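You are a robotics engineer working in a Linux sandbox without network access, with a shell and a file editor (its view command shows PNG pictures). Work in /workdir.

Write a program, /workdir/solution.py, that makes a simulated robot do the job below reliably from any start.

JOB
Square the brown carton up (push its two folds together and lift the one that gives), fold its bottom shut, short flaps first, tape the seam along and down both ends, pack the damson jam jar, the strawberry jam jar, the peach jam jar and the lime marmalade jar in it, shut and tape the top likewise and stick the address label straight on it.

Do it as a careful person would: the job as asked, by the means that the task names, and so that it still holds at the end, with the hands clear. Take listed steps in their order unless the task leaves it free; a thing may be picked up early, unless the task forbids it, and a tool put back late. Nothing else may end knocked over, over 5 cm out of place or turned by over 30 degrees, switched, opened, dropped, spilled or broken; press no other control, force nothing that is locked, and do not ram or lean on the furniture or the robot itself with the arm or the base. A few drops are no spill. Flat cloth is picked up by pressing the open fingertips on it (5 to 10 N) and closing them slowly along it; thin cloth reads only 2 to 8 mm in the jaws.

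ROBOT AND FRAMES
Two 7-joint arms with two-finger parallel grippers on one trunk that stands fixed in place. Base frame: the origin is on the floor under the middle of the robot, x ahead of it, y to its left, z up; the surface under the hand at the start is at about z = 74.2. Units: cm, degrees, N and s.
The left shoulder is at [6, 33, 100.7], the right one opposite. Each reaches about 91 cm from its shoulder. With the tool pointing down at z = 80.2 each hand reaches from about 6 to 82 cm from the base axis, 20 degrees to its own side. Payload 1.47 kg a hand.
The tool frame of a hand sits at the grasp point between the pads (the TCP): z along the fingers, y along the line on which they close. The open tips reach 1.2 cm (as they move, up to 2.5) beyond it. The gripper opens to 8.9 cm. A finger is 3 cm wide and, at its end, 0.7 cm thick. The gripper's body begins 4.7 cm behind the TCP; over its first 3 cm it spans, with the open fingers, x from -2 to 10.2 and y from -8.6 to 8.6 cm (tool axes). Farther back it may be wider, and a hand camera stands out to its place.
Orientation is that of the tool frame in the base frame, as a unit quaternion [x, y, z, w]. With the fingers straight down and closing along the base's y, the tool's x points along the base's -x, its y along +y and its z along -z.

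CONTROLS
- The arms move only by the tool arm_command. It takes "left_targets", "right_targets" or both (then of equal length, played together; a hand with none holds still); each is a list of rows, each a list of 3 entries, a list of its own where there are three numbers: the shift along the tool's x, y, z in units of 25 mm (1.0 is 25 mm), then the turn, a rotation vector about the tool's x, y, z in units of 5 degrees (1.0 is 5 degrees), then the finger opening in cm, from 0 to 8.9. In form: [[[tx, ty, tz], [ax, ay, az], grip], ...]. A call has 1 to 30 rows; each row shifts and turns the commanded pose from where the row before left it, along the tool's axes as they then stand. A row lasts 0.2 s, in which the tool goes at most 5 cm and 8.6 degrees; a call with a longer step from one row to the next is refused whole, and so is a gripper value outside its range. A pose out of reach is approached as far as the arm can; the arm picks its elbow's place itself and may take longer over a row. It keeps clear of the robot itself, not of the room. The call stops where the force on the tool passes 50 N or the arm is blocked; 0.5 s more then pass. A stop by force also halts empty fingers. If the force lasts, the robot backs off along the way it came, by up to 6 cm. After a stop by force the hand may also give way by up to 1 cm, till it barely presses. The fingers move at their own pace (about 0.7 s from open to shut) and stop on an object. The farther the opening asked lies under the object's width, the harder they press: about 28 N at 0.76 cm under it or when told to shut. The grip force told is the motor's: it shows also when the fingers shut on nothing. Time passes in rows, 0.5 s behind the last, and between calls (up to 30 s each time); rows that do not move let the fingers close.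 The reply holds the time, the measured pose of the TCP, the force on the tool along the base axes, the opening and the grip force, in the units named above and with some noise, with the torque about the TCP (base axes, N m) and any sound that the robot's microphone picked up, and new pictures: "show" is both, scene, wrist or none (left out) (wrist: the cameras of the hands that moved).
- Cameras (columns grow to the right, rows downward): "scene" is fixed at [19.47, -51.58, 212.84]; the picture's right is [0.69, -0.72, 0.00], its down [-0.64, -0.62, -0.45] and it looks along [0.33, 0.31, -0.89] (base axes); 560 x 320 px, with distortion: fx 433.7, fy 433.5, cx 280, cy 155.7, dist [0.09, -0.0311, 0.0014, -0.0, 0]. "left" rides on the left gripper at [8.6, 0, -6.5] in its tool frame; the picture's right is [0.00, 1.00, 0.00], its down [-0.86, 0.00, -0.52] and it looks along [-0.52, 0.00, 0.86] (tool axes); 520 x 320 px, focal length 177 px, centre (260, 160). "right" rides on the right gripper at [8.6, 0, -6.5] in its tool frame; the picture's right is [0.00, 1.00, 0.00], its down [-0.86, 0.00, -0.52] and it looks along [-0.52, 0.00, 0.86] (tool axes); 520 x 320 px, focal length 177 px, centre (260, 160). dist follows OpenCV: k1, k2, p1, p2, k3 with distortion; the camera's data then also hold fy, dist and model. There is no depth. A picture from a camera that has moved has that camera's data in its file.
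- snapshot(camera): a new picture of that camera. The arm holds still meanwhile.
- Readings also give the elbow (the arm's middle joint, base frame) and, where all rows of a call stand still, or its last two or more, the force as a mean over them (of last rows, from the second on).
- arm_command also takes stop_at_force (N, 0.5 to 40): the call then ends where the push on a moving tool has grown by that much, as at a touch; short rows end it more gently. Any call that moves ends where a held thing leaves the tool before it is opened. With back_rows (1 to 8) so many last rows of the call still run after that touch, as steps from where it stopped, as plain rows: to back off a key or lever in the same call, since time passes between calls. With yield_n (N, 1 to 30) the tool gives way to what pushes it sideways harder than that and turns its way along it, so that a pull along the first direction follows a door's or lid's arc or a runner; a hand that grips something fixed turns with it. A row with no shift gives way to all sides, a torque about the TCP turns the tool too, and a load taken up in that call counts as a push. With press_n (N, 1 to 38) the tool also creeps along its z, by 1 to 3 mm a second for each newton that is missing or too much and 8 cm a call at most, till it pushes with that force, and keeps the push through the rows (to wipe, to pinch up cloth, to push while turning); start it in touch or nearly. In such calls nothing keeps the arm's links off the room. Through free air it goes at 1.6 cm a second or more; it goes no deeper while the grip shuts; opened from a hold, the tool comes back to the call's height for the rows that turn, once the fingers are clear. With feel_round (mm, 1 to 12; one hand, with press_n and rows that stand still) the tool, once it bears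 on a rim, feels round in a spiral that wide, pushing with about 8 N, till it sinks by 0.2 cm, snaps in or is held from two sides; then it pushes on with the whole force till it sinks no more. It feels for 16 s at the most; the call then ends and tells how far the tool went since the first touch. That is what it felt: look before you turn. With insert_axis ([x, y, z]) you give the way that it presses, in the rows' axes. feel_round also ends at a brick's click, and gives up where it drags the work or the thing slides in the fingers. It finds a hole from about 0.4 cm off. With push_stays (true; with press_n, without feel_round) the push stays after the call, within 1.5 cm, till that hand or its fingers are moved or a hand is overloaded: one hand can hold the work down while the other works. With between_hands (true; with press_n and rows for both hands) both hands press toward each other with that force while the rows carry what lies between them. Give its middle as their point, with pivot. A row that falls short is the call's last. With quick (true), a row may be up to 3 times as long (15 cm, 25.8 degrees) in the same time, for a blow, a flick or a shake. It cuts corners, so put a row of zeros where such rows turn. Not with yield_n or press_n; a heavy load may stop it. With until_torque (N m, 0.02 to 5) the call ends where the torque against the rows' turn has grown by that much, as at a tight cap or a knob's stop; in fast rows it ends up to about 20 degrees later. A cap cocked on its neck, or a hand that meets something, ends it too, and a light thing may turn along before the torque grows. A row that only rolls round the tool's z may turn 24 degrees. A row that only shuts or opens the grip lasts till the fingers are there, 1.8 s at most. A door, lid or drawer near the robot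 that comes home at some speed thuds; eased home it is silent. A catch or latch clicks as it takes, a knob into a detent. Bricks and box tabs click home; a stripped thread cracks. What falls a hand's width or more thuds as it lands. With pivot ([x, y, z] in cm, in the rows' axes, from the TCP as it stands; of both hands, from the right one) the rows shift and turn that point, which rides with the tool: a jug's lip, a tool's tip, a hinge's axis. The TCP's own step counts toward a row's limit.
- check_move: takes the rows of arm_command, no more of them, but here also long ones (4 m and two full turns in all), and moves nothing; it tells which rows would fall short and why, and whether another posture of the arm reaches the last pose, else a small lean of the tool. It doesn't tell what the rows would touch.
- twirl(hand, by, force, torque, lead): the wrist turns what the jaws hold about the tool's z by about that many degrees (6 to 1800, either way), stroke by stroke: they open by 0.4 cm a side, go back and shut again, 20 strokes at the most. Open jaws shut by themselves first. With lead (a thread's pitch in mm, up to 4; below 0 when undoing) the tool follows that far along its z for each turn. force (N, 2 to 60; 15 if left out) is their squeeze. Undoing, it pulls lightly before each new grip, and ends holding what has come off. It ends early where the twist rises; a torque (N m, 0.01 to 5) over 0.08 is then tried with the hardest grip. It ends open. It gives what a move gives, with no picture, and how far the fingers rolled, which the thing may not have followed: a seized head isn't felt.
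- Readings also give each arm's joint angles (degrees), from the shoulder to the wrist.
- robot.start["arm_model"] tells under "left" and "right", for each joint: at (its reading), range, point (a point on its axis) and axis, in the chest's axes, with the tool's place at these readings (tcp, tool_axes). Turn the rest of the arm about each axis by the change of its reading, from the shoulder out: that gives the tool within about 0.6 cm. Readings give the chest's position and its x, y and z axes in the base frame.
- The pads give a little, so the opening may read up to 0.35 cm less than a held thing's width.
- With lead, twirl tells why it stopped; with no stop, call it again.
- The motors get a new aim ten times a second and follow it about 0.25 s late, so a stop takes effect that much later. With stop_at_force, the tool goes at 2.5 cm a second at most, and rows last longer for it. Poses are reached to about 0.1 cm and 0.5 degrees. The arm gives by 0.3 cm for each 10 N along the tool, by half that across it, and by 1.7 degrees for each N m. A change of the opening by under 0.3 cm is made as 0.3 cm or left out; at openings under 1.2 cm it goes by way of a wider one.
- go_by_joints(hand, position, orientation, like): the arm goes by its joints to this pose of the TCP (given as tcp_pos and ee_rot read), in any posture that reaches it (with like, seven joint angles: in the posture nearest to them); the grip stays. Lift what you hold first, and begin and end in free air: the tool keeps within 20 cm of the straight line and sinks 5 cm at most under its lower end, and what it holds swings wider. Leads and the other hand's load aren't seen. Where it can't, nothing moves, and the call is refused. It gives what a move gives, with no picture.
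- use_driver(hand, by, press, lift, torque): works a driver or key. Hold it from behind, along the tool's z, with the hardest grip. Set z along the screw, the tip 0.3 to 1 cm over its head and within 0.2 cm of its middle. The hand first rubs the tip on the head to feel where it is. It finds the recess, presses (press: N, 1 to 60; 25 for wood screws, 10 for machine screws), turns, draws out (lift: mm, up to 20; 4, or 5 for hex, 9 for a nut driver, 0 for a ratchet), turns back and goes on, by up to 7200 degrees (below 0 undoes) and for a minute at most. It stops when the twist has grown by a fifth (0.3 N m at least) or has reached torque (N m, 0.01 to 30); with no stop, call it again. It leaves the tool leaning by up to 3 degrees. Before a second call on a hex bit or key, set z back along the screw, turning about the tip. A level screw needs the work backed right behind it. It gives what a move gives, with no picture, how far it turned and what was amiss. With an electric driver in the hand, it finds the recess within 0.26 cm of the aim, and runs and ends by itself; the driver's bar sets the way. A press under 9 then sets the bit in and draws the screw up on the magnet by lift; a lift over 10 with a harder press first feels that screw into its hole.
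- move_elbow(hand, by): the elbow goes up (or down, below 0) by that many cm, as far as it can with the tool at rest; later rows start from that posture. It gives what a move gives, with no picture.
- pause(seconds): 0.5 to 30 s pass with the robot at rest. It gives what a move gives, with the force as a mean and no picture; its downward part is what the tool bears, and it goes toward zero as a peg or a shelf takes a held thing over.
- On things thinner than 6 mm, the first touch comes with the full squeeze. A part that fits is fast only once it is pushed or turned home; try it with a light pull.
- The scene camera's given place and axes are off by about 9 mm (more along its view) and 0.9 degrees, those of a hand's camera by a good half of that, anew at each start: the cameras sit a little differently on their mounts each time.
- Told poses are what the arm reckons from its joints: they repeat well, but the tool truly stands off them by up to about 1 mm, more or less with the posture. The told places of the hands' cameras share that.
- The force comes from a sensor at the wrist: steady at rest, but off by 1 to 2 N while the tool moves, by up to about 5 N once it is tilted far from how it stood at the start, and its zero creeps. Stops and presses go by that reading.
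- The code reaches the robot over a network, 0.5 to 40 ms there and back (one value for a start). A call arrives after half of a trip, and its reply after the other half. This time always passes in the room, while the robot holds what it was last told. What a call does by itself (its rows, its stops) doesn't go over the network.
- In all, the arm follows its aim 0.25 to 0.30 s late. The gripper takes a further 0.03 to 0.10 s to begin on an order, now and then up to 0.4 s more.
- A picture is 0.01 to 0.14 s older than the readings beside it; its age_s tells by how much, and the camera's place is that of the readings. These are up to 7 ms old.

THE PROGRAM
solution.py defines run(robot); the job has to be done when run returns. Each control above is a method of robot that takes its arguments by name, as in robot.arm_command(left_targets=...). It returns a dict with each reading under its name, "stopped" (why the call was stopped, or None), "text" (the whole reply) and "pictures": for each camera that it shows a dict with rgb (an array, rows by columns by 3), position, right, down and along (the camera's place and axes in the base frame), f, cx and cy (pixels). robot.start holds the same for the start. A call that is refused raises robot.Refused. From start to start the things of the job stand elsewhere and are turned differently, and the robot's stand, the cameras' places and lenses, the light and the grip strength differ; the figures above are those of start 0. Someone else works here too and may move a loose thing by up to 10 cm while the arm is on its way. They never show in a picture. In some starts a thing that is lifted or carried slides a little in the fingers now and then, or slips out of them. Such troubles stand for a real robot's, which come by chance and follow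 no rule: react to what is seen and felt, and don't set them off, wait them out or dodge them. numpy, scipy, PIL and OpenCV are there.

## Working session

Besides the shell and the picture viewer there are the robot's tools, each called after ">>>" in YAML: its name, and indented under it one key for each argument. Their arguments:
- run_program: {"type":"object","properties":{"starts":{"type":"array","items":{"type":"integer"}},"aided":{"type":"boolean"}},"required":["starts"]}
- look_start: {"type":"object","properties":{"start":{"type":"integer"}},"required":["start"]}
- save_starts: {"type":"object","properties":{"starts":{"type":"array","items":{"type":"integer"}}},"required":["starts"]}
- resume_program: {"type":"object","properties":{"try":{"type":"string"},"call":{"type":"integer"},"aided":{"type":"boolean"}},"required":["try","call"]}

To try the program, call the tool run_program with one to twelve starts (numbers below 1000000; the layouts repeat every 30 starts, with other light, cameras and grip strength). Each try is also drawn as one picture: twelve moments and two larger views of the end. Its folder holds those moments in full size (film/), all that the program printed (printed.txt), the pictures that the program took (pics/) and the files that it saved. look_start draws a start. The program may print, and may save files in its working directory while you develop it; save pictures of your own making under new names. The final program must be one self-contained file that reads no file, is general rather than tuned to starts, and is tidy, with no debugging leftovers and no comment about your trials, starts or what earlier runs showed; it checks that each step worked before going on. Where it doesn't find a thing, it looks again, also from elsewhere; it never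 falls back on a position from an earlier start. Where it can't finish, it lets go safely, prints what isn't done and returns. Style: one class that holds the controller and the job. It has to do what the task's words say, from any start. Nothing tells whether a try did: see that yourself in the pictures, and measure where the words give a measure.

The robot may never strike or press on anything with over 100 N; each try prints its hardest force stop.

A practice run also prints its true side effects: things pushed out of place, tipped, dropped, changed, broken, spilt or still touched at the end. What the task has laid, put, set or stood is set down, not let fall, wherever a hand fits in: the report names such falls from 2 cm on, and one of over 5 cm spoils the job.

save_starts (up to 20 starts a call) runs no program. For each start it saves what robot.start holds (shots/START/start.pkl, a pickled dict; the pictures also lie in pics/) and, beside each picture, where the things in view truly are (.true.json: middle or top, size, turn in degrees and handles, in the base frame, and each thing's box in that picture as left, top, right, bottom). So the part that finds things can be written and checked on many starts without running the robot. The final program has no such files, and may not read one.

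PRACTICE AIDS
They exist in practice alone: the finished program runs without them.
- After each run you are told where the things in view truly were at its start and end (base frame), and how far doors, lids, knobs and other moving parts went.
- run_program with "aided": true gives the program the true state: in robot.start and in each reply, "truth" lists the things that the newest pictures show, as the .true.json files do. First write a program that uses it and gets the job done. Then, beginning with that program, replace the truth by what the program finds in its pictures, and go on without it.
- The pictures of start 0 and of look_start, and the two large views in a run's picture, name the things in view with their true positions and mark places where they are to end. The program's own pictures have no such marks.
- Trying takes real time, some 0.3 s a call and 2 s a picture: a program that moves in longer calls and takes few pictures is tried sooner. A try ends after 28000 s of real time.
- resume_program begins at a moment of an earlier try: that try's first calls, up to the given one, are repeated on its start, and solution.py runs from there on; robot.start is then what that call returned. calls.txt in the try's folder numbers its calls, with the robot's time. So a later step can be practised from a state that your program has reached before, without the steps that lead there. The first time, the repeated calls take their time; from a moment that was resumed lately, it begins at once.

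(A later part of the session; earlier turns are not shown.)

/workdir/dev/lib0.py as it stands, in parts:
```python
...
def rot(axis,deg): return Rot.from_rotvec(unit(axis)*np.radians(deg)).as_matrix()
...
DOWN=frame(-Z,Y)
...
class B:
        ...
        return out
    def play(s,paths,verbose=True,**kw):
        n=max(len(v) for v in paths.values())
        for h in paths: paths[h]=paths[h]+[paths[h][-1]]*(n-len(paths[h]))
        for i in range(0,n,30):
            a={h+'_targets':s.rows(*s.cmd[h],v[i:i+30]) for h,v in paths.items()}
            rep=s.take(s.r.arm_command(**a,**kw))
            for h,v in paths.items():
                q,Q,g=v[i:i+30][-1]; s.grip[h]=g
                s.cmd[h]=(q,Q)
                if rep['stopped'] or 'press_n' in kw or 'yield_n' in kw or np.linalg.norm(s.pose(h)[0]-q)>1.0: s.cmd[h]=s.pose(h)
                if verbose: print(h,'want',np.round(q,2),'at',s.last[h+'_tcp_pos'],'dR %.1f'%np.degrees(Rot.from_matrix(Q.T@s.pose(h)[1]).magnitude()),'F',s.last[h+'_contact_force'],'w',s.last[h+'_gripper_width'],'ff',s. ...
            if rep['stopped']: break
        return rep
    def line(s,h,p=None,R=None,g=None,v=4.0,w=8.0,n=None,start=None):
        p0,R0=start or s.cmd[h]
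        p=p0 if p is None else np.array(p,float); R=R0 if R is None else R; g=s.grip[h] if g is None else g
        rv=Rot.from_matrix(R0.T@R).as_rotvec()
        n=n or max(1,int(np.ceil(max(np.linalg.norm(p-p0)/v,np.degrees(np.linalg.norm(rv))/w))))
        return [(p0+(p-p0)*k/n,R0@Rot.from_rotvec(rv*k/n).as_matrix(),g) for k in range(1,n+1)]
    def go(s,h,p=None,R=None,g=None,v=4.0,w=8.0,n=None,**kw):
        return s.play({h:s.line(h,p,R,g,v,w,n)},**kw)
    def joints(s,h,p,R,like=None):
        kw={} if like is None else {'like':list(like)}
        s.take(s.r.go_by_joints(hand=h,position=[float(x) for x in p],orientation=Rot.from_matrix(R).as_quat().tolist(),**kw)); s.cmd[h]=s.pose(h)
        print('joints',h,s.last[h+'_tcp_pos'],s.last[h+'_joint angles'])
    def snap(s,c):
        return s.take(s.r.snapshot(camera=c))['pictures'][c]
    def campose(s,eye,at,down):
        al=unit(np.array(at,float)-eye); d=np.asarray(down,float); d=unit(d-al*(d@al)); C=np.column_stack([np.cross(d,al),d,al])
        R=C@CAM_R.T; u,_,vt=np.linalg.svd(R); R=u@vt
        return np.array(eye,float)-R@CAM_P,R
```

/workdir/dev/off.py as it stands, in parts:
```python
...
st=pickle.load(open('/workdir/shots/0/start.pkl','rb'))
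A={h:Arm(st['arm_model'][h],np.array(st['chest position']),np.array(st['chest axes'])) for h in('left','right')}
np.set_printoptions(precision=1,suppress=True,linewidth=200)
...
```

View /workdir/v/a.png

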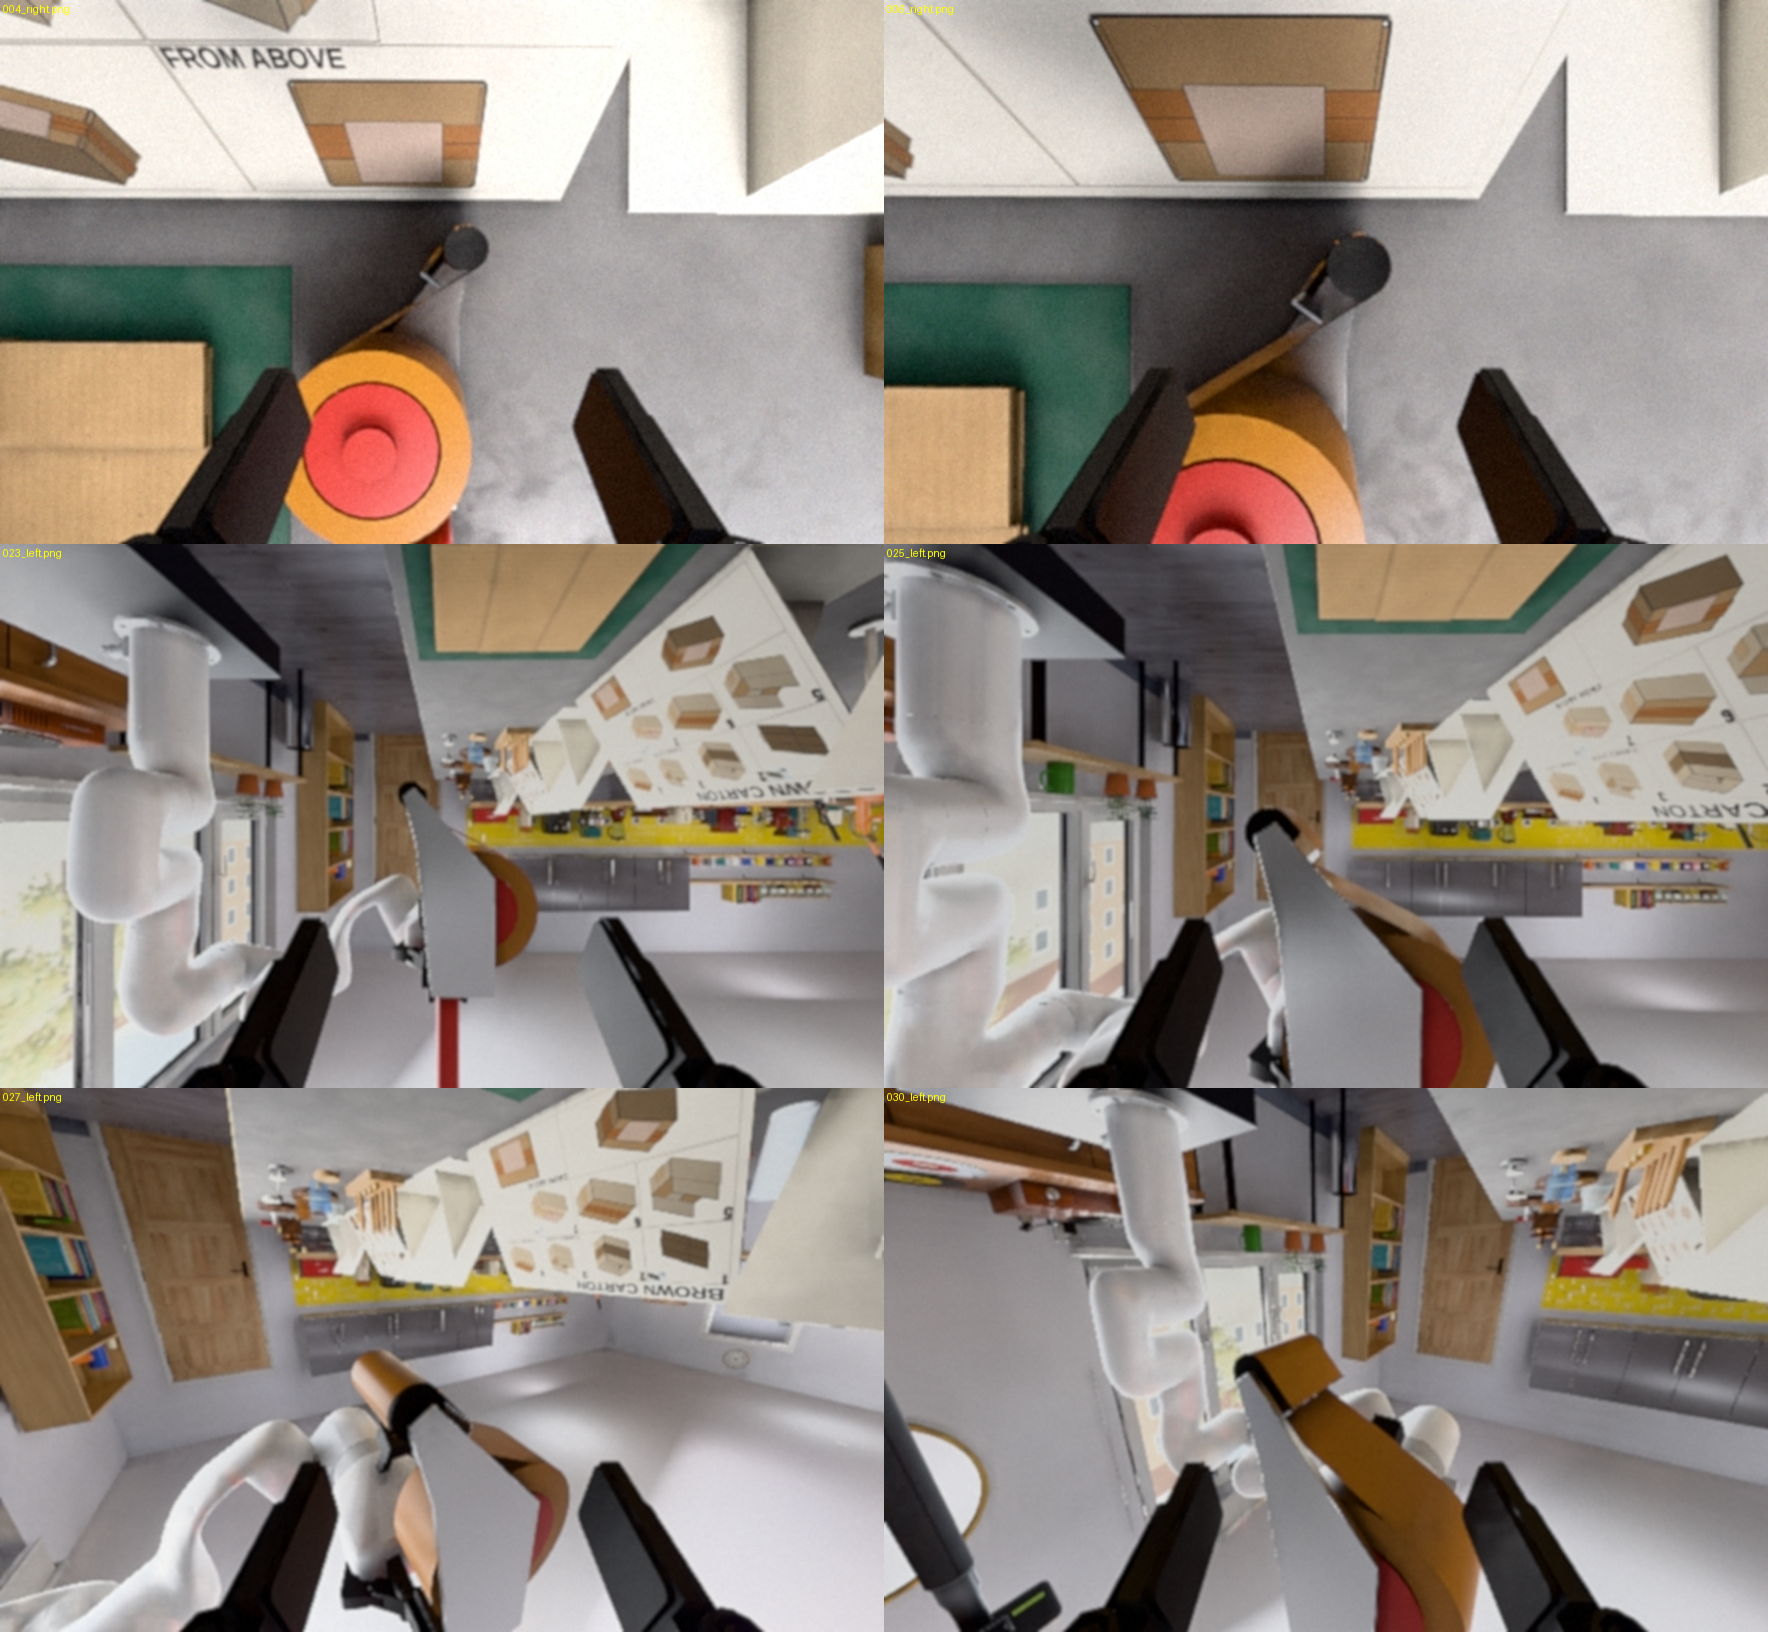

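```bash
cd /workdir; cat > dev/vis.py <<'EOF'
import numpy as np, cv2, json
from PIL import Image
def load(f):
    c=json.load(open(f[:-4]+'.json')); c={k:(np.array(v) if isinstance(v,list) else v) for k,v in c.items()}; c['rgb']=np.array(Image.open(f).convert('RGB')); return c
def ray(c,u,v):
    d=c['right']*(u-c['cx'])/c['f']+c['down']*(v-c['cy'])/c['f']+c['along']; return d/np.linalg.norm(d)
def onz(c,u,v,z):
    d=ray(c,u,v); return c['position']+d*(z-c['position'][2])/d[2]
def proj(c,P):
    d=np.asarray(P,float)-c['position']; x=d@c['right']/(d@c['along']); y=d@c['down']/(d@c['along'])
    if 'dist' in c:
        k1,k2,p1,p2,k3=c['dist']; r=x*x+y*y; k=1+k1*r+k2*r*r+k3*r**3
        x,y=x*k+2*p1*x*y+p2*(r+2*x*x),y*k+p1*(r+2*y*y)+2*p2*x*y
    return np.stack([c['cx']+c['f']*x,c['cy']+c.get('fy',c['f'])*y],-1)
def tri(obs):
    A=np.zeros((3,3));b=np.zeros(3)
    for c,u,v in obs:
        d=ray(c,u,v);M=np.eye(3)-np.outer(d,d);A+=M;b+=M@c['position']
    return np.linalg.solve(A,b)
def ortho(c,o,ex,ey,xr,yr,s=20,grid=1):
    xs=np.arange(xr[0],xr[1],1/s); ys=np.arange(yr[1],yr[0],-1/s)
    P=np.array(o)+xs[None,:,None]*np.array(ex)+ys[:,None,None]*np.array(ey)
    uv=(proj(c,P)-0.5).astype(np.float32); im=cv2.remap(c['rgb'],uv[...,0],uv[...,1],cv2.INTER_CUBIC)
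    if grid:
        ov=im.copy()
        for x in np.arange(np.ceil(xr[0]/grid)*grid,xr[1],grid):
            u=int((x-xr[0])*s); cv2.line(ov,(u,0),(u,im.shape[0]),(0,255,255),1)
        for y in np.arange(np.ceil(yr[0]/grid)*grid,yr[1],grid):
            v=int((yr[1]-y)*s); cv2.line(ov,(0,v),(im.shape[1],v),(0,255,255),1)
        im=cv2.addWeighted(im,0.75,ov,0.25,0)
        for x in np.arange(np.ceil(xr[0]/grid)*grid,xr[1],grid*2): cv2.putText(im,'%g'%x,(int((x-xr[0])*s),12),0,0.4,(0,0,255),1)
        for y in np.arange(np.ceil(yr[0]/grid)*grid,yr[1],grid*2): cv2.putText(im,'%g'%y,(0,int((yr[1]-y)*s)),0,0.4,(0,0,255),1)
    return im
def save(f,*ims):
    h=max(i.shape[0] for i in ims); Image.fromarray(np.hstack([np.pad(i,((0,h-i.shape[0]),(0,4),(0,0))) for i in ims])).save(f)
EOF
python3 -c "
exec(open('dev/vis.py').read())
a=load('runs/006_start0/pics/006_right.png'); b=load('runs/006_start0/pics/004_right.png'); c=load('runs/004_start0/pics/014_right.png');d=load('runs/004_start0/pics/018_right.png')
print('roller',tri([(a,(1358-884)/1.7,267/1.7),(b,466/1.7,247/1.7),(c,331/1.7,388/1.7)]))
print('hub',tri([(d,(1377-884)/1.7,497/1.7),(b,369/1.7,454/1.7),(c,383/1.7,262/1.7)]))
print('handle end',tri([(d,(1305-884)/1.7,178/1.7),(load('runs/004_start0/pics/021_right.png'),218/1.7,(836-544)/1.7)]))
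H=cv2.getPerspectiveTransform(np.float32([[1091-884,15],[1391-884,17],[1369-884,181],[1177-884,181]])/1.7,np.float32([[0,0],[20.4,0],[20.4,14.4],[0,14.4]]))
print(cv2.perspectiveTransform(np.float32([[[1184-884,85],[1324-884,85],[1324-884,178],[1213-884,178],[1130-884,89],[1158-884,142]]])/1.7,H))
save('v/a.png',ortho(a,[0,0,79.6],[0,-1,0],[1,0,0],(44,54),(70,81),45),ortho(c,[0,0,79.6],[0,-1,0],[1,0,0],(41,55),(56,81),22),ortho(d,[0,0,78.4],[0,-1,0],[1,0,0],(44,56),(46,66),25))
"
```

```text
roller [ 77.23319682 -51.91701141  81.58547181]
hub [ 66.80575572 -47.09183725  81.89342736]
handle end [ 48.75956979 -51.09220395  79.50952232]
[[[ 4.5183115   4.5620637 ]
  [15.734826    4.519956  ]
  [15.596188   13.994713  ]
  [ 3.925201   13.9965105 ]
  [ 0.05322757  4.890604  ]
  [ 0.11216735  9.727873  ]]]
```

View /workdir/v/a.png

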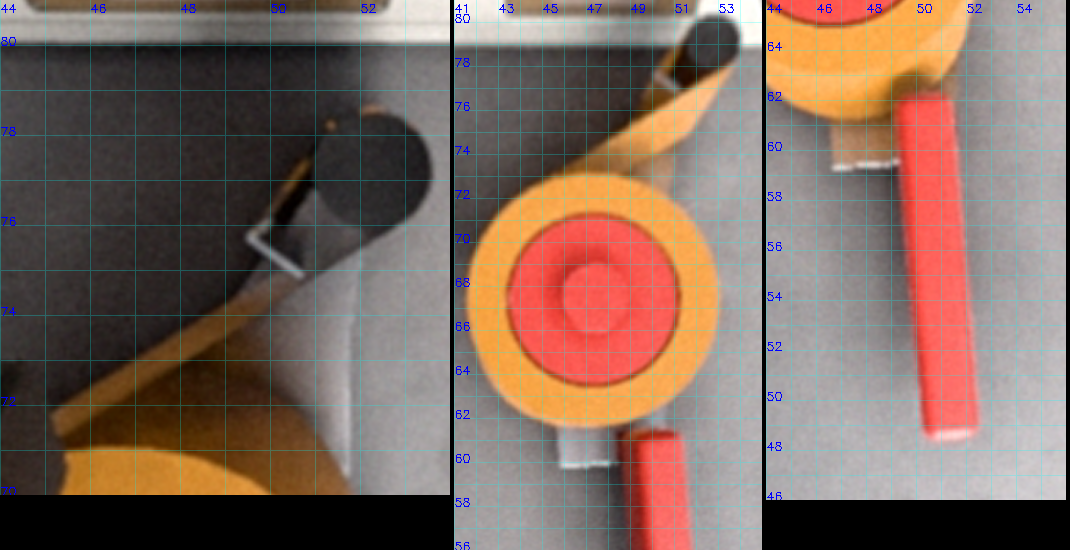

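```bash
cd /workdir; python3 -c "
exec(open('dev/vis.py').read())
a=load('runs/006_start0/pics/006_right.png'); b=load('runs/006_start0/pics/004_right.png'); c=load('runs/004_start0/pics/014_right.png');d=load('runs/004_start0/pics/018_right.png')
e=load('runs/004_start0/pics/011_right.png'); f=load('runs/004_start0/pics/021_right.png'); g=load('runs/004_start0/pics/004_right.png'); l=load('runs/004_start0/pics/025_left.png')
for k in (a,b,c,d,e,f): print(k['position'],k['along'])
print('roller',tri([(a,(1358-884)/1.7,267/1.7),(b,466/1.7,247/1.7),(e,(955-884)/1.7,(772-544)/1.7),(f,621/1.7,(857-544)/1.7)]))
print('hub',tri([(d,(1377-884)/1.7,497/1.7),(b,369/1.7,454/1.7),(f,474/1.7,(805-544)/1.7)]))
print('mat corner', onz(a,(1130-884)/1.7,285/1.7,74.2),onz(b,291/1.7,266/1.7,74.2),onz(c,470/1.7,346/1.7,74.2),onz(f,650/1.7,(654-544)/1.7,74.2),onz(e,(1181-884)/1.7,(714-544)/1.7,74.2))
save('v/a.png',ortho(l,[0,0,81.5],[0,-1,0],[1,0,0],(-22,-4),(62,82),30),ortho(d,[0,0,75.5],[0,-1,0],[1,0,0],(20,40),(42,70),22))
"; python3 - <<'EOF'
import json,glob
for f in sorted(glob.glob('/workdir/shots/22/pics/*true.json')):
    for t in json.load(open(f))['things']:
        if 'gun' in t['name'] or 'label' in t['name']: print(t)
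EOF
```

```text
[ 77.   -50.9   92.12] [-6.e-04  7.e-04 -1.e+00]
[ 75.96 -50.83  97.05] [-0.003   0.0015 -1.    ]
[ 61.49 -42.84 102.08] [ 0.2865  0.0012 -0.9581]
[ 54.85 -49.96  98.04] [-4.e-04 -2.e-03 -1.e+00]
[ 65.91 -29.89  94.95] [ 0.7314 -0.0047 -0.6819]
[ 64.91 -35.04  95.02] [-0.0018 -0.6661 -0.7458]
roller [ 77.33042257 -51.97981351  80.78632433]
hub [ 66.8028497  -46.93303238  81.42357317]
mat corner [ 76.18727623 -39.23738411  74.2       ] [ 76.30968659 -39.34541909  74.2       ] [ 77.87117296 -39.88622955  74.2       ] [ 77.82500537 -40.02151781  74.2       ] [ 77.02821027 -40.7040361   74.2       ]
{'name': 'address label', 'centre': [81.0, 8.0, 81.5], 'size': [9.2, 11.4, 0.0], 'yaw': -90.0, 'tilt': 0, 'foot_top_z': [81.4, 81.6], 'box': [193, 242, 232, 266]}
{'name': 'red tape gun', 'centre': [73.0, -58.3, 76.9], 'size': [30.7, 12.5, 5.8], 'yaw': 11.0, 'tilt': 0, 'foot_top_z': [74.0, 79.8], 'handles': [[64.1, -61.8, 76.9]], 'box': [0, 215, 18, 261]}
{'name': 'address label', 'centre': [81.0, 8.0, 81.5], 'size': [9.2, 11.4, 0.0], 'yaw': -90.0, 'tilt': 0, 'foot_top_z': [81.4, 81.6], 'box': [380, 211, 445, 245]}
{'name': 'red tape gun', 'centre': [73.0, -58.3, 76.9], 'size': [30.7, 12.5, 5.8], 'yaw': 11.0, 'tilt': 0, 'foot_top_z': [74.0, 79.8], 'handles': [[64.1, -61.8, 76.9]], 'box': [31, 116, 152, 242]}
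{'name': 'address label', 'centre': [81.0, 8.0, 81.5], 'size': [9.2, 11.4, 0.0], 'yaw': -90.0, 'tilt': 0, 'foot_top_z': [81.4, 81.6], 'box': [212, 117, 244, 152]}
{'name': 'red tape gun', 'centre': [73.0, -58.3, 76.9], 'size': [30.7, 12.5, 5.8], 'yaw': 11.0, 'tilt': 0, 'foot_top_z': [74.0, 79.8], 'handles': [[64.1, -61.8, 76.9]], 'box': [373, 67, 411, 118]}
```

View /workdir/v/a.png

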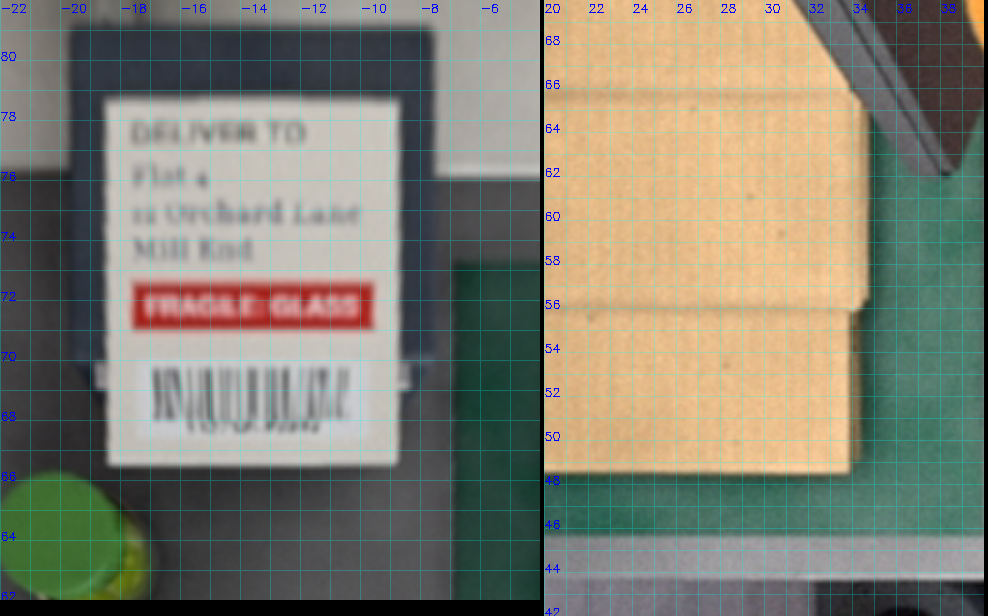

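```bash
cd /workdir; cat >> dev/lib0.py <<'EOF'
    def truth(s,*keys):
        out=[]
        T=s.last.get('truth',[])
        if isinstance(T,dict): T=T['things']
        for t in T:
            n=t['name'].replace('brown carton','c')
            if keys and not any(k in n for k in keys): continue
            out.append('%s %s %s'%(n,t.get('centre',t.get('top')),t['now'] if 'now' in t else (t.get('yaw'),t.get('tilt'))))
        print('   T:',' | '.join(out))
EOF
cat > dev/e3.py <<'EOF'
def run(robot):
    b=B(robot)
    def look(h,eye,at,down):
        p,R=b.campose(np.array(eye,float),at,down); rep=b.go(h,p,R,verbose=False); b.snap(h); return rep
    b.go('right',[50,-20,100],rot(Z,-90)@DOWN,verbose=False)
    p,R=b.campose(np.array([50,12,110.]),[50,-20,110],[0,0,1])
    b.joints('left',p,R); b.snap('left')
    b.go('right',g=5,verbose=False); b.snap('left')
    b.go('right',g=0,verbose=False); b.snap('left')
    b.go('right',[50,-20,100],rot(Z,-180)@DOWN,verbose=False); b.snap('left')
    b.go('left',[45,15,105],rot(X,-30)@rot(Z,180)@DOWN,g=0,verbose=False)
    RL=rot(X,-30)@rot(Z,180)@DOWN; RR=rot(X,10)@rot(Z,180)@DOWN
    def tcp(tip,R): return np.array(tip,float)-2.5*R[:,2]
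    b.play({'left':b.line('left',tcp([60,1.5,82],RL),RL),'right':b.line('right',tcp([60,-37.5,82],RR),RR)})
    b.snap('scene'); b.truth('wall')
    b.go('left',tcp([60,1.5,73],RL),stop_at_force=4)
    b.go('right',tcp([60,-37.5,73],RR),stop_at_force=4)
    b.go('left',b.cmd['left'][0]+[0,0,0.3]); b.go('right',b.cmd['right'][0]+[0,0,0.3])
    b.go('left',b.cmd['left'][0]+[0,-3,0],stop_at_force=1.5,v=0.3);b.truth('c ','wall')
    b.go('right',b.cmd['right'][0]+[0,3,0],stop_at_force=4,v=0.3); b.truth('c ','wall')
    b.snap('scene');b.truth('c ','wall')
    p0=b.cmd['right'][0].copy()
    for th in (5,10,20,40,60,75,90):
        t=np.radians(th)
        b.go('right',p0+[0,14*(1-np.cos(t))+0.1,14*np.sin(t)*(1 if th<30 else 0.9)],v=1); b.truth('wall')
        if th in(10,40,90): b.snap('scene'); b.truth('wall')
    b.go('right',b.cmd['right'][0]+[0,-8,3]); b.snap('scene'); b.truth()
    robot.pause(seconds=10); b.snap('scene'); b.truth('wall')
EOF
cat dev/lib0.py dev/e3.py > solution.py
```

```text
(no output)
```

>>> run_program:
  starts: [0]
  aided: true

```text
start 0: the program ran to its end; ended at 55 s after 33 calls; force stops 1, the hardest at 56 N; side effects: none; picture: runs/007_start0/film.png
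truly, at the start (base frame, cm): brown carton middle [60.0, -11.0, 74.4], turned -90.0 degrees; damson jam jar middle [53.1, 16.0, 77.1], turned -117.0 degrees; brown carton inside top [56.0, -11.0, 81.5], turned -90.0 degrees; strawberry jam jar middle [47.0, 5.7, 77.2], turned 133.0 degrees; peach jam jar middle [49.5, 25.4, 77.1], turned 138.0 degrees; lime marmalade jar middle [63.3, 19.9, 77.1], turned 174.0 degrees; address label middle [71.0, 13.0, 81.5], turned -90.0 degrees; brown carton left bottom flap middle [52.3, -8.0, 75.0], turned to 0.0 degrees (shut 90.0, open 0.0); brown carton front bottom flap middle [51.9, -11.0, 74.4], turned to 0.0 degrees (shut 90.0, open 0.0); brown carton back bottom flap middle [51.9, -25.0, 75.3], turned to 0.0 degrees (shut 90.0, open 0.0); brown carton left wall middle [60.0, -8.0, 75.0], turned to 2.0 degrees (shut 90.0, open 0.0); brown carton back wall middle [60.0, -25.0, 75.3], turned to 178.0 degrees (shut 90.0, open 0.0); brown carton left top flap middle [67.7, -8.0, 75.0], turned to 0.0 degrees (shut 90.0, open 0.0); brown carton front top flap middle [68.1, -11.0, 74.4], turned to 0.0 degrees (shut 90.0, open 0.0); brown carton back top flap middle [68.1, -25.0, 75.3], turned to 0.0 degrees (shut 90.0, open 0.0)
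truly, at the end (base frame, cm): damson jam jar middle [53.1, 16.0, 77.1], turned -117.0 degrees; brown carton inside top [56.6, -2.6, 81.5], turned -95.0 degrees; strawberry jam jar middle [47.0, 5.7, 77.2], turned 133.0 degrees; peach jam jar middle [49.5, 25.4, 77.1], turned 138.0 degrees; address label middle [71.0, 13.0, 81.5], turned -90.0 degrees; brown carton left wall middle [60.8, 0.1, 75.0], turned to 2.0 degrees (shut 90.0, open 0.0); brown carton left top flap middle [68.5, -0.5, 75.0], turned to 0.3 degrees (shut 90.0, open 0.0); brown carton left bottom flap middle [53.0, 0.7, 75.0], turned to 0.0 degrees (shut 90.0, open 0.0); brown carton front top flap middle [68.6, -3.5, 74.4], turned to 0.1 degrees (shut 90.0, open 0.0); brown carton front bottom flap middle [52.4, -2.3, 74.4], turned to 0.2 degrees (shut 90.0, open 0.0); label feeder middle [73.6, 13.0, 77.7], turned -90.0 degrees; brown carton back wall middle [59.4, -16.8, 75.3], turned to 178.0 degrees (shut 90.0, open 0.0); brown carton back top flap middle [67.5, -17.5, 75.2], turned to 0.3 degrees (shut 90.0, open 0.0); brown carton right top flap middle [66.9, -20.5, 74.6], turned to 0.2 degrees (shut 90.0, open 0.0); brown carton back bottom flap middle [51.3, -16.2, 75.2], turned to 0.3 degrees (shut 90.0, open 0.0); red tape gun middle [63.4, -48.3, 76.9], turned 5.0 degrees
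truly, parts that move: brown carton left bottom flap turns from 90 (shut) to 0 (open) degrees: 0 at the start, 0 to 0 on the way, 0 at the end; brown carton front bottom flap turns from 90 (shut) to 0 (open) degrees: 0 at the start, 0 to 0.2 on the way, 0.2 at the end; brown carton back bottom flap turns from 90 (shut) to 0 (open) degrees: 0 at the start, 0 to 0.3 on the way, 0.3 at the end; brown carton left wall turns from 90 (shut) to 0 (open) degrees: 2 at the start, 2 to 2.1 on the way, 2 at the end; brown carton back wall turns from 90 (shut) to 0 (open) degrees: 178 at the start, 178 to 178 on the way, 178 at the end; brown carton left top flap turns from 90 (shut) to 0 (open) degrees: 0 at the start, 0 to 0.3 on the way, 0.3 at the end; brown carton front top flap turns from 90 (shut) to 0 (open) degrees: 0 at the start, 0 to 0.1 on the way, 0.1 at the end; brown carton back top flap turns from 90 (shut) to 0 (open) degrees: 0 at the start, 0 to 0.3 on the way, 0.3 at the end
 76.7] 178.0
   T: c left wall [60.0, -7.4, 75.4] 2.0 | c back wall [60.0, -24.4, 76.7] 178.0
right want [ 59.97 -34.63  81.81] at [59.97, -34.85, 81.83] dR 0.2 F [0.0, -4.6, 0.2] w 0.0 ff 22.1 J [19.8, 27.5, -27.5, 109.4, 29.0, 50.2, -24.4] 
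   T: c left wall [60.1, -7.1, 75.9] 2.0 | c back wall [60.0, -24.0, 78.4] 178.0
right want [ 59.97 -32.19  85.12] at [60.01, -33.2, 85.33] dR 0.9 F [-0.1, -12.7, 2.5] w 0.0 ff 22.0 J [22.5, 23.6, -28.6, 108.8, 25.5, 53.3, -19.2] 
   T: c left wall [60.2, -6.1, 76.6] 2.0 | c back wall [60.1, -22.6, 80.8] 178.0
   T: c left wall [60.2, -6.1, 76.6] 2.0 | c back wall [60.1, -22.6, 80.8] 178.0
right want [ 59.97 -28.47  87.93] at [60.1, -29.68, 88.4] dR 0.6 F [0.3, -25.8, 7.5] w 0.0 ff 22.1 J [26.1, 20.5, -28.5, 107.6, 22.3, 55.7, -12.3] 
   T: c left wall [60.5, -3.5, 77.2] 2.1 | c back wall [60.3, -19.5, 83.0] 178.0
right want [ 59.97 -25.09  89.19] at [60.5, -27.95, 90.04] dR 2.1 F [-0.2, -4.5, 0.5] w 0.08 ff 2.0 J [28.0, 19.2, -27.9, 106.6, 19.1, 56.1, -6.7] stopped in row 5 (right hand): the force on the tool passed its limit at 56 N (the readings are from after the stop); the commanded pose is now the measured one
   T: c left wall [60.8, -2.2, 77.5] 2.0 | c back wall [60.7, -17.9, 84.0] 178.0
right want [ 59.97 -21.47  89.62] at [60.1, -21.53, 89.65] dR 0.4 F [1.2, -2.9, 1.7] w 0.0 ff 0.1 J [32.4, 19.5, -25.3, 106.6, 18.6, 54.4, 0.6] 
   T: c left wall [60.8, 0.1, 75.0] 2.0 | c back wall [59.4, -16.8, 75.3] 178.0
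   T: c left wall [60.8, 0.1, 75.0] 2.0 | c back wall [59.4, -16.8, 75.3] 178.0
right want [ 59.97 -29.47  92.62] at [59.94, -29.12, 92.52] dR 0.5 F [-0.3, -0.3, -0.1] w 0.0 ff 0.0 J [26.4, 16.0, -27.6, 106.3, 17.4, 59.1, -6.8] 
   T: damson jam jar [53.1, 16.0, 77.1] (-117.0, 0) | c inside [56.6, -2.6, 81.5] (-95.0, None) | strawberry jam jar [47.0, 5.7, 77.2] (133.0, 3) | peach jam jar [49.5, 25.4, 77.1] (138.0, 0) | lime marmalade jar [63.3, 19.9, 77.1] (174.0, 0) | address label [71.0, 13.0, 81.5] (-90.0, 0) | c left wall [60.8, 0.1, 75.0] 2.0 | c left top flap [68.5, -0.5, 75.0] 0.3 | c left bottom flap [53.0, 0.7, 75.0] 0.0 | c front top flap [68.6, -3.5, 74.4] 0.1 | c front bottom flap [52.4, -2.3, 74.4] 0.2 | label feeder [73.6, 13.0, 77.7] (-90.0, 0) | c back wall [59.4, -16.8, 75.3] 178.0 | c back top flap [67.5, -17.5, 75.2] 0.3 | c back bottom flap [51.3, -16.2, 75.2] 0.3 | red tape gun [63.4, -48.3, 76.9] (5.0, 0)
   T: c left wall [60.8, 0.1, 75.0] 2.0 | c back wall [59.4, -16.8, 75.3] 178.0
```

```bash
cd /workdir; R=runs/007_start0; head -22 $R/printed.txt | sed 's/ J \[[^]]*\]//' | cut -c1-260; F=($(ls $R/pics/*.png | tail -n +4)); python3 - <<EOF
exec(open('dev/vis.py').read())
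fs="${F[@]}".split()
ims=[ortho(load(f),[50,-20,100],[1,0,0],[0,0,1],(-12,12),(-4,26),16) for f in fs[:4]]
save('v/a.png',*ims)
EOF
```

```text
joints left [50.0, 2.0, 114.02] [18.7, -4.5, -2.7, 111.7, 62.5, 67.8, 82.9]
left want [60.    2.75 84.17] at [60.05, 2.71, 84.22] dR 0.2 F [-0.1, -0.1, 0.5] w 0.0 ff 22.5 
right want [ 60.   -37.93  84.46] at [59.98, -37.97, 84.44] dR 0.2 F [-0.1, -0.7, 0.0] w 0.0 ff 23.1 
   T: c left wall [60.0, -8.0, 75.0] 2.0 | c back wall [60.0, -25.0, 75.3] 178.0
left want [60.    2.75 75.17] at [60.08, 2.71, 76.53] dR 0.3 F [-0.3, 0.0, 0.9] w 0.0 ff 23.0 stopped in row 3 (left hand): the force on the tool changed by as much as was asked; the commanded pose now lies on the row's line, as far along as the tool got
right want [ 60.   -37.93  75.46] at [60.0, -37.94, 76.68] dR 0.2 F [0.3, -0.6, 1.1] w 0.0 ff 22.8 stopped in row 3 (right hand): the force on the tool changed by as much as was asked; the commanded pose now lies on the row's line, as far along as the tool got
left want [60.08  2.71 76.83] at [60.06, 2.68, 76.88] dR 0.1 F [-0.2, -0.1, 0.3] w 0.0 ff 23.3 
right want [ 60.   -37.94  76.98] at [59.97, -37.92, 76.99] dR 0.0 F [0.0, -0.4, 0.3] w 0.0 ff 23.2 
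left want [60.08 -0.29 76.83] at [60.07, 0.45, 76.82] dR 0.2 F [-0.2, -0.3, 0.4] w 0.0 ff 23.2 stopped in row 9 (left hand): the force on the tool changed by as much as was asked; the commanded pose now lies on the row's line, as far along as the tool got
   T: c inside [56.0, -11.2, 81.5] (-90.0, None) | c left wall [60.0, -8.2, 75.0] 2.0 | c left top flap [67.8, -8.2, 75.0] 0.0 | c left bottom flap [52.3, -8.2, 75.0] 0.0 | c back wall [60.0, -25.2, 75.3] 178.0 | c front top flap [68.1, -11.2, 74.4] 0.0 | c fr
right want [ 60.   -34.94  76.98] at [59.97, -35.57, 77.02] dR 0.3 F [0.0, -1.0, 0.2] w 0.0 ff 22.6 stopped in row 10 (right hand): the force on the tool changed by as much as was asked; the commanded pose now lies on the row's line, as far along as the tool g
   T: c inside [56.1, -10.5, 81.5] (-90.0, None) | c left wall [60.0, -7.5, 75.0] 2.0 | c back wall [60.0, -24.5, 75.3] 178.0 | c left top flap [67.8, -7.6, 75.0] 0.0 | c left bottom flap [52.3, -7.5, 75.0] 0.0 | c back top flap [68.1, -24.6, 75.3] 0.0 | c bac
   T: c inside [56.1, -10.5, 81.5] (-90.0, None) | c left wall [60.0, -7.5, 75.0] 2.0 | c back wall [60.0, -24.5, 75.3] 178.0 | c left top flap [67.8, -7.6, 75.0] 0.0 | c left bottom flap [52.3, -7.5, 75.0] 0.0 | c back top flap [68.1, -24.6, 75.3] 0.0 | c bac
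right want [ 59.97 -35.42  78.24] at [59.98, -35.51, 78.22] dR 0.2 F [0.0, -2.1, 0.2] w 0.0 ff 23.1 
   T: c left wall [60.0, -7.5, 75.2] 2.0 | c back wall [60.0, -24.5, 75.8] 178.0
right want [ 59.97 -35.26  79.45] at [59.96, -35.33, 79.41] dR 0.1 F [0.1, -2.6, -0.1] w 0.0 ff 22.4 
   T: c left wall [60.0, -7.4, 75.4] 2.0 | c back wall [60.0, -24.4, 76.7] 178.0
   T: c left wall [60.0, -7.4, 75.4] 2.0 | c back wall [60.0, -24.4, 76.7] 178.0
right want [ 59.97 -34.63  81.81] at [59.97, -34.85, 81.83] dR 0.2 F [0.0, -4.6, 0.2] w 0.0 ff 22.1 
   T: c left wall [60.1, -7.1, 75.9] 2.0 | c back wall [60.0, -24.0, 78.4] 178.0
right want [ 59.97 -32.19  85.12] at [60.01, -33.2, 85.33] dR 0.9 F [-0.1, -12.7, 2.5] w 0.0 ff 22.0 
   T: c left wall [60.2, -6.1, 76.6] 2.0 | c back wall [60.1, -22.6, 80.8] 178.0
```

View /workdir/v/a.png

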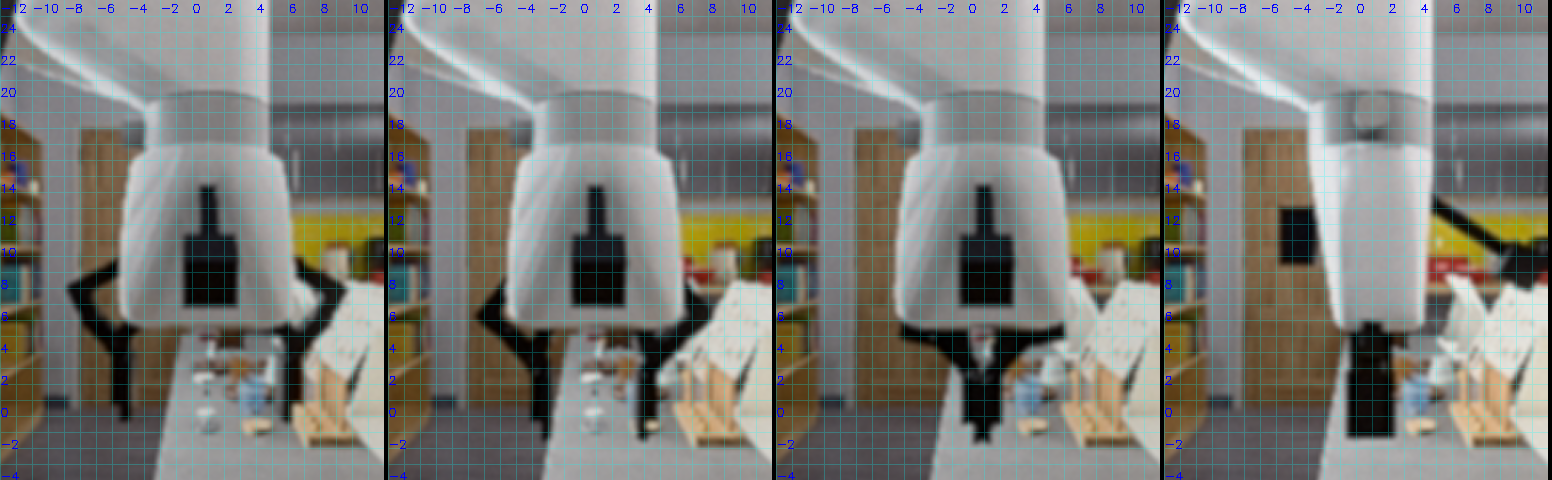

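```bash
cd /workdir; python3 - <<'EOF'
s=open('dev/lib0.py').read()
s=s.replace("'J',s.last[h+'_joint angles'],rep['stopped'] or '')","(rep['stopped'] or '')[:70])").replace("verbose=True","verbose=False")
open('dev/lib0.py','w').write(s)
EOF
cat >> dev/lib0.py <<'EOF'
    def tr(s,name):
        T=s.last.get('truth',[])
        if isinstance(T,dict): T=T['things']
        for t in T:
            if t['name']==name or t['name']=='brown carton '+name: return t
        return {}
    def st(s,*names,tag=''):
        L=s.last
        print(tag,'L',L['left_tcp_pos'],L['left_contact_force'],'R',L['right_tcp_pos'],L['right_contact_force'],[(s.tr(n).get('now'),s.tr(n).get('centre')) for n in names],(L['stopped'] or '')[:60])
def tcp(tip,R): return np.array(tip,float)-2.5*R[:,2]
EOF
cat > dev/e3.py <<'EOF'
def run(robot):
    b=B(robot)
    def look(h,eye,at,down):
        p,R=b.campose(np.array(eye,float),at,down); rep=b.go(h,p,R,verbose=False); b.snap(h); return rep
    b.go('right',[40,-35,100],g=0)
    look('right',[36,-33,84],[50,-33,75],[1,0,1])
    b.go('right',[45,-35,100],rot(Z,-90)@DOWN)
    b.go('left',[45,15,105],rot(Z,-90)@DOWN,g=0)
    RL=rot(X,-0)@rot(Z,180)@DOWN; RR=rot(X,0)@rot(Z,180)@DOWN
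    b.play({'left':b.line('left',tcp([60,1.5,82],RL),RL),'right':b.line('right',tcp([60,-37.5,82],RR),RR)})
    b.snap('scene')
    b.go('left',tcp([60,1.5,73],RL),stop_at_force=4); b.st()
    b.go('right',tcp([60,-37.5,73],RR),stop_at_force=4); b.st()
    b.go('left',b.cmd['left'][0]+[0,0,0.15]); b.go('right',b.cmd['right'][0]+[0,0,0.15])
    b.go('left',b.cmd['left'][0]+[0,-1.6,0],v=0.3)
    b.go('right',b.cmd['right'][0]+[0,3,0],stop_at_force=4,v=0.3); b.st('left wall','back wall')
    for k in range(10):
        b.go('right',b.cmd['right'][0]+[0,0.2,0]); b.st('left wall','back wall')
        if abs(b.last['right_contact_force'][1])>36: break
    for k in range(10):
        b.go('right',b.cmd['right'][0]+[0,0.0,0.3]); b.st('left wall','back wall')
    b.snap('scene')
EOF
cat dev/lib0.py dev/e3.py > solution.py
```

```text
(no output)
```

>>> run_program:
  starts: [0]
  aided: true

```text
start 0: the program ran to its end; ended at 45 s after 34 calls; force stops 0; side effects: none; picture: runs/008_start0/film.png
truly, at the start (base frame, cm): brown carton middle [60.0, -11.0, 74.4], turned -90.0 degrees; damson jam jar middle [53.1, 16.0, 77.1], turned -117.0 degrees; brown carton inside top [56.0, -11.0, 81.5], turned -90.0 degrees; strawberry jam jar middle [47.0, 5.7, 77.2], turned 133.0 degrees; peach jam jar middle [49.5, 25.4, 77.1], turned 138.0 degrees; lime marmalade jar middle [63.3, 19.9, 77.1], turned 174.0 degrees; address label middle [71.0, 13.0, 81.5], turned -90.0 degrees; brown carton left bottom flap middle [52.3, -8.0, 75.0], turned to 0.0 degrees (shut 90.0, open 0.0); brown carton front bottom flap middle [51.9, -11.0, 74.4], turned to 0.0 degrees (shut 90.0, open 0.0); brown carton back bottom flap middle [51.9, -25.0, 75.3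], turned to 0.0 degrees (shut 90.0, open 0.0); brown carton left wall middle [60.0, -8.0, 75.0], turned to 2.0 degrees (shut 90.0, open 0.0); brown carton back wall middle [60.0, -25.0, 75.3], turned to 178.0 degrees (shut 90.0, open 0.0); brown carton left top flap middle [67.7, -8.0, 75.0], turned to 0.0 degrees (shut 90.0, open 0.0); brown carton front top flap middle [68.1, -11.0, 74.4], turned to 0.0 degrees (shut 90.0, open 0.0); brown carton back top flap middle [68.1, -25.0, 75.3], turned to 0.0 degrees (shut 90.0, open 0.0)
truly, at the end (base frame, cm): brown carton middle [60.4, -6.8, 74.4], turned -91.0 degrees; damson jam jar middle [53.1, 16.0, 77.1], turned -117.0 degrees; brown carton inside top [56.4, -6.7, 81.5], turned -91.0 degrees; strawberry jam jar middle [47.0, 5.7, 77.2], turned 133.0 degrees; peach jam jar middle [49.5, 25.4, 77.1], turned 138.0 degrees; lime marmalade jar middle [63.3, 19.9, 77.1], turned 174.0 degrees; address label middle [71.0, 13.0, 81.5], turned -90.0 degrees; brown carton back wall middle [60.1, -20.8, 75.3], turned to 178.0 degrees (shut 90.0, open 0.0); brown carton back bottom flap middle [52.0, -20.6, 75.3], turned to 0.0 degrees (shut 90.0, open 0.0); brown carton back top flap middle [68.2, -20.9, 75.3], turned to 0.0 degrees (shut 90.0, open 0.0); red tape gun middle [63.4, -48.3, 76.9], turned 5.0 degrees; brown carton front bottom flap middle [52.2, -6.6, 74.4], turned to 0.0 degrees (shut 90.0, open 0.0); brown carton front top flap middle [68.5, -6.9, 74.4], turned to 0.0 degrees (shut 90.0, open 0.0); brown carton left wall middle [60.4, -3.8, 75.0], turned to 2.0 degrees (shut 90.0, open 0.0); brown carton left bottom flap middle [52.7, -3.6, 75.0], turned to 0.0 degrees (shut 90.0, open 0.0); brown carton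 left top flap middle [68.2, -3.9, 75.0], turned to 0.0 degrees (shut 90.0, open 0.0)
truly, parts that move: brown carton left bottom flap turns from 90 (shut) to 0 (open) degrees: 0 at the start, 0 to 0 on the way, 0 at the end; brown carton front bottom flap turns from 90 (shut) to 0 (open) degrees: 0 at the start, 0 to 0 on the way, 0 at the end; brown carton back bottom flap turns from 90 (shut) to 0 (open) degrees: 0 at the start, 0 to 0 on the way, 0 at the end; brown carton left wall turns from 90 (shut) to 0 (open) degrees: 2 at the start, 2 to 2 on the way, 2 at the end; brown carton back wall turns from 90 (shut) to 0 (open) degrees: 178 at the start, 178 to 178 on the way, 178 at the end; brown carton left top flap turns from 90 (shut) to 0 (open) degrees: 0 at the start, 0 to 0 on the way, 0 at the end; brown carton front top flap turns from 90 (shut) to 0 (open) degrees: 0 at the start, 0 to 0 on the way, 0 at the end; brown carton back top flap turns from 90 (shut) to 0 (open) degrees: 0 at the start, 0 to 0 on the way, 0 at the end
, [60.2, -5.2, 75.0]), (178.0, [60.1, -22.2, 75.3])] 
 L [44.62, 14.08, 105.16] [0.1, 0.2, 0.2] R [59.44, -33.53, 76.74] [-0.3, -0.6, 0.0] [(2.0, [60.3, -5.0, 75.0]), (178.0, [60.1, -22.0, 75.3])] 
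 L [44.62, 14.08, 105.16] [0.1, 0.1, 0.1] R [59.45, -33.36, 76.73] [-0.1, -0.6, 0.1] [(2.0, [60.3, -4.8, 75.0]), (178.0, [60.1, -21.8, 75.3])] 
 L [44.62, 14.08, 105.16] [0.1, 0.2, 0.1] R [59.42, -33.24, 76.73] [0.0, -0.6, 0.2] [(2.0, [60.3, -4.7, 75.0]), (178.0, [60.1, -21.7, 75.3])] 
 L [44.62, 14.07, 105.16] [0.1, 0.1, 0.1] R [59.42, -32.91, 76.71] [-0.4, -0.5, -0.3] [(2.0, [60.4, -4.4, 75.0]), (178.0, [60.1, -21.4, 75.3])] 
 L [44.61, 14.08, 105.16] [0.0, 0.2, 0.1] R [59.43, -32.76, 76.83] [-0.4, -0.1, -0.2] [(2.0, [60.4, -4.2, 75.0]), (178.0, [60.1, -21.2, 75.3])] 
 L [44.62, 14.08, 105.16] [0.1, 0.3, 0.1] R [59.45, -32.54, 76.82] [-0.2, -0.3, -0.2] [(2.0, [60.4, -4.0, 75.0]), (178.0, [60.1, -21.0, 75.3])] 
 L [44.61, 14.07, 105.16] [0.1, 0.3, 0.1] R [59.44, -32.38, 76.82] [-0.4, -0.8, 0.5] [(2.0, [60.4, -3.8, 75.0]), (178.0, [60.1, -20.8, 75.3])] 
 L [44.61, 14.08, 105.16] [0.1, 0.2, 0.2] R [59.43, -32.36, 77.03] [-0.2, -0.3, 0.1] [(2.0, [60.4, -3.8, 75.0]), (178.0, [60.1, -20.8, 75.3])] 
 L [44.62, 14.08, 105.16] [0.2, 0.2, 0.1] R [59.43, -32.36, 77.38] [0.2, -0.6, 0.2] [(2.0, [60.4, -3.8, 75.0]), (178.0, [60.1, -20.8, 75.3])] 
 L [44.61, 14.08, 105.16] [0.1, 0.2, 0.3] R [59.44, -32.36, 77.7] [-0.2, -0.1, 0.2] [(2.0, [60.4, -3.8, 75.0]), (178.0, [60.1, -20.8, 75.3])] 
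 L [44.61, 14.08, 105.16] [0.1, 0.3, 0.1] R [59.45, -32.33, 78.0] [-0.1, -0.4, 0.1] [(2.0, [60.4, -3.8, 75.0]), (178.0, [60.1, -20.8, 75.3])] 
 L [44.62, 14.08, 105.16] [0.1, 0.2, 0.2] R [59.41, -32.33, 78.32] [-0.3, 0.0, 0.0] [(2.0, [60.4, -3.8, 75.0]), (178.0, [60.1, -20.8, 75.3])] 
 L [44.61, 14.08, 105.16] [0.2, 0.4, 0.2] R [59.38, -32.35, 78.58] [-0.2, -0.1, 0.0] [(2.0, [60.4, -3.8, 75.0]), (178.0, [60.1, -20.8, 75.3])] 
 L [44.62, 14.08, 105.16] [0.1, 0.3, 0.2] R [59.37, -32.36, 78.92] [0.0, -0.3, -0.1] [(2.0, [60.4, -3.8, 75.0]), (178.0, [60.1, -20.8, 75.3])] 
 L [44.61, 14.08, 105.16] [0.1, 0.3, 0.2] R [59.38, -32.34, 79.14] [-0.6, -0.5, 0.0] [(2.0, [60.4, -3.8, 75.0]), (178.0, [60.1, -20.8, 75.3])] 
 L [44.62, 14.08, 105.16] [0.1, 0.3, 0.2] R [59.47, -32.42, 79.5] [-0.2, -0.2, 0.1] [(2.0, [60.4, -3.8, 75.0]), (178.0, [60.1, -20.8, 75.3])] 
 L [44.62, 14.08, 105.16] [0.2, 0.2, 0.2] R [59.45, -32.42, 79.81] [-0.3, -0.1, -0.1] [(2.0, [60.4, -3.8, 75.0]), (178.0, [60.1, -20.8, 75.3])]
```

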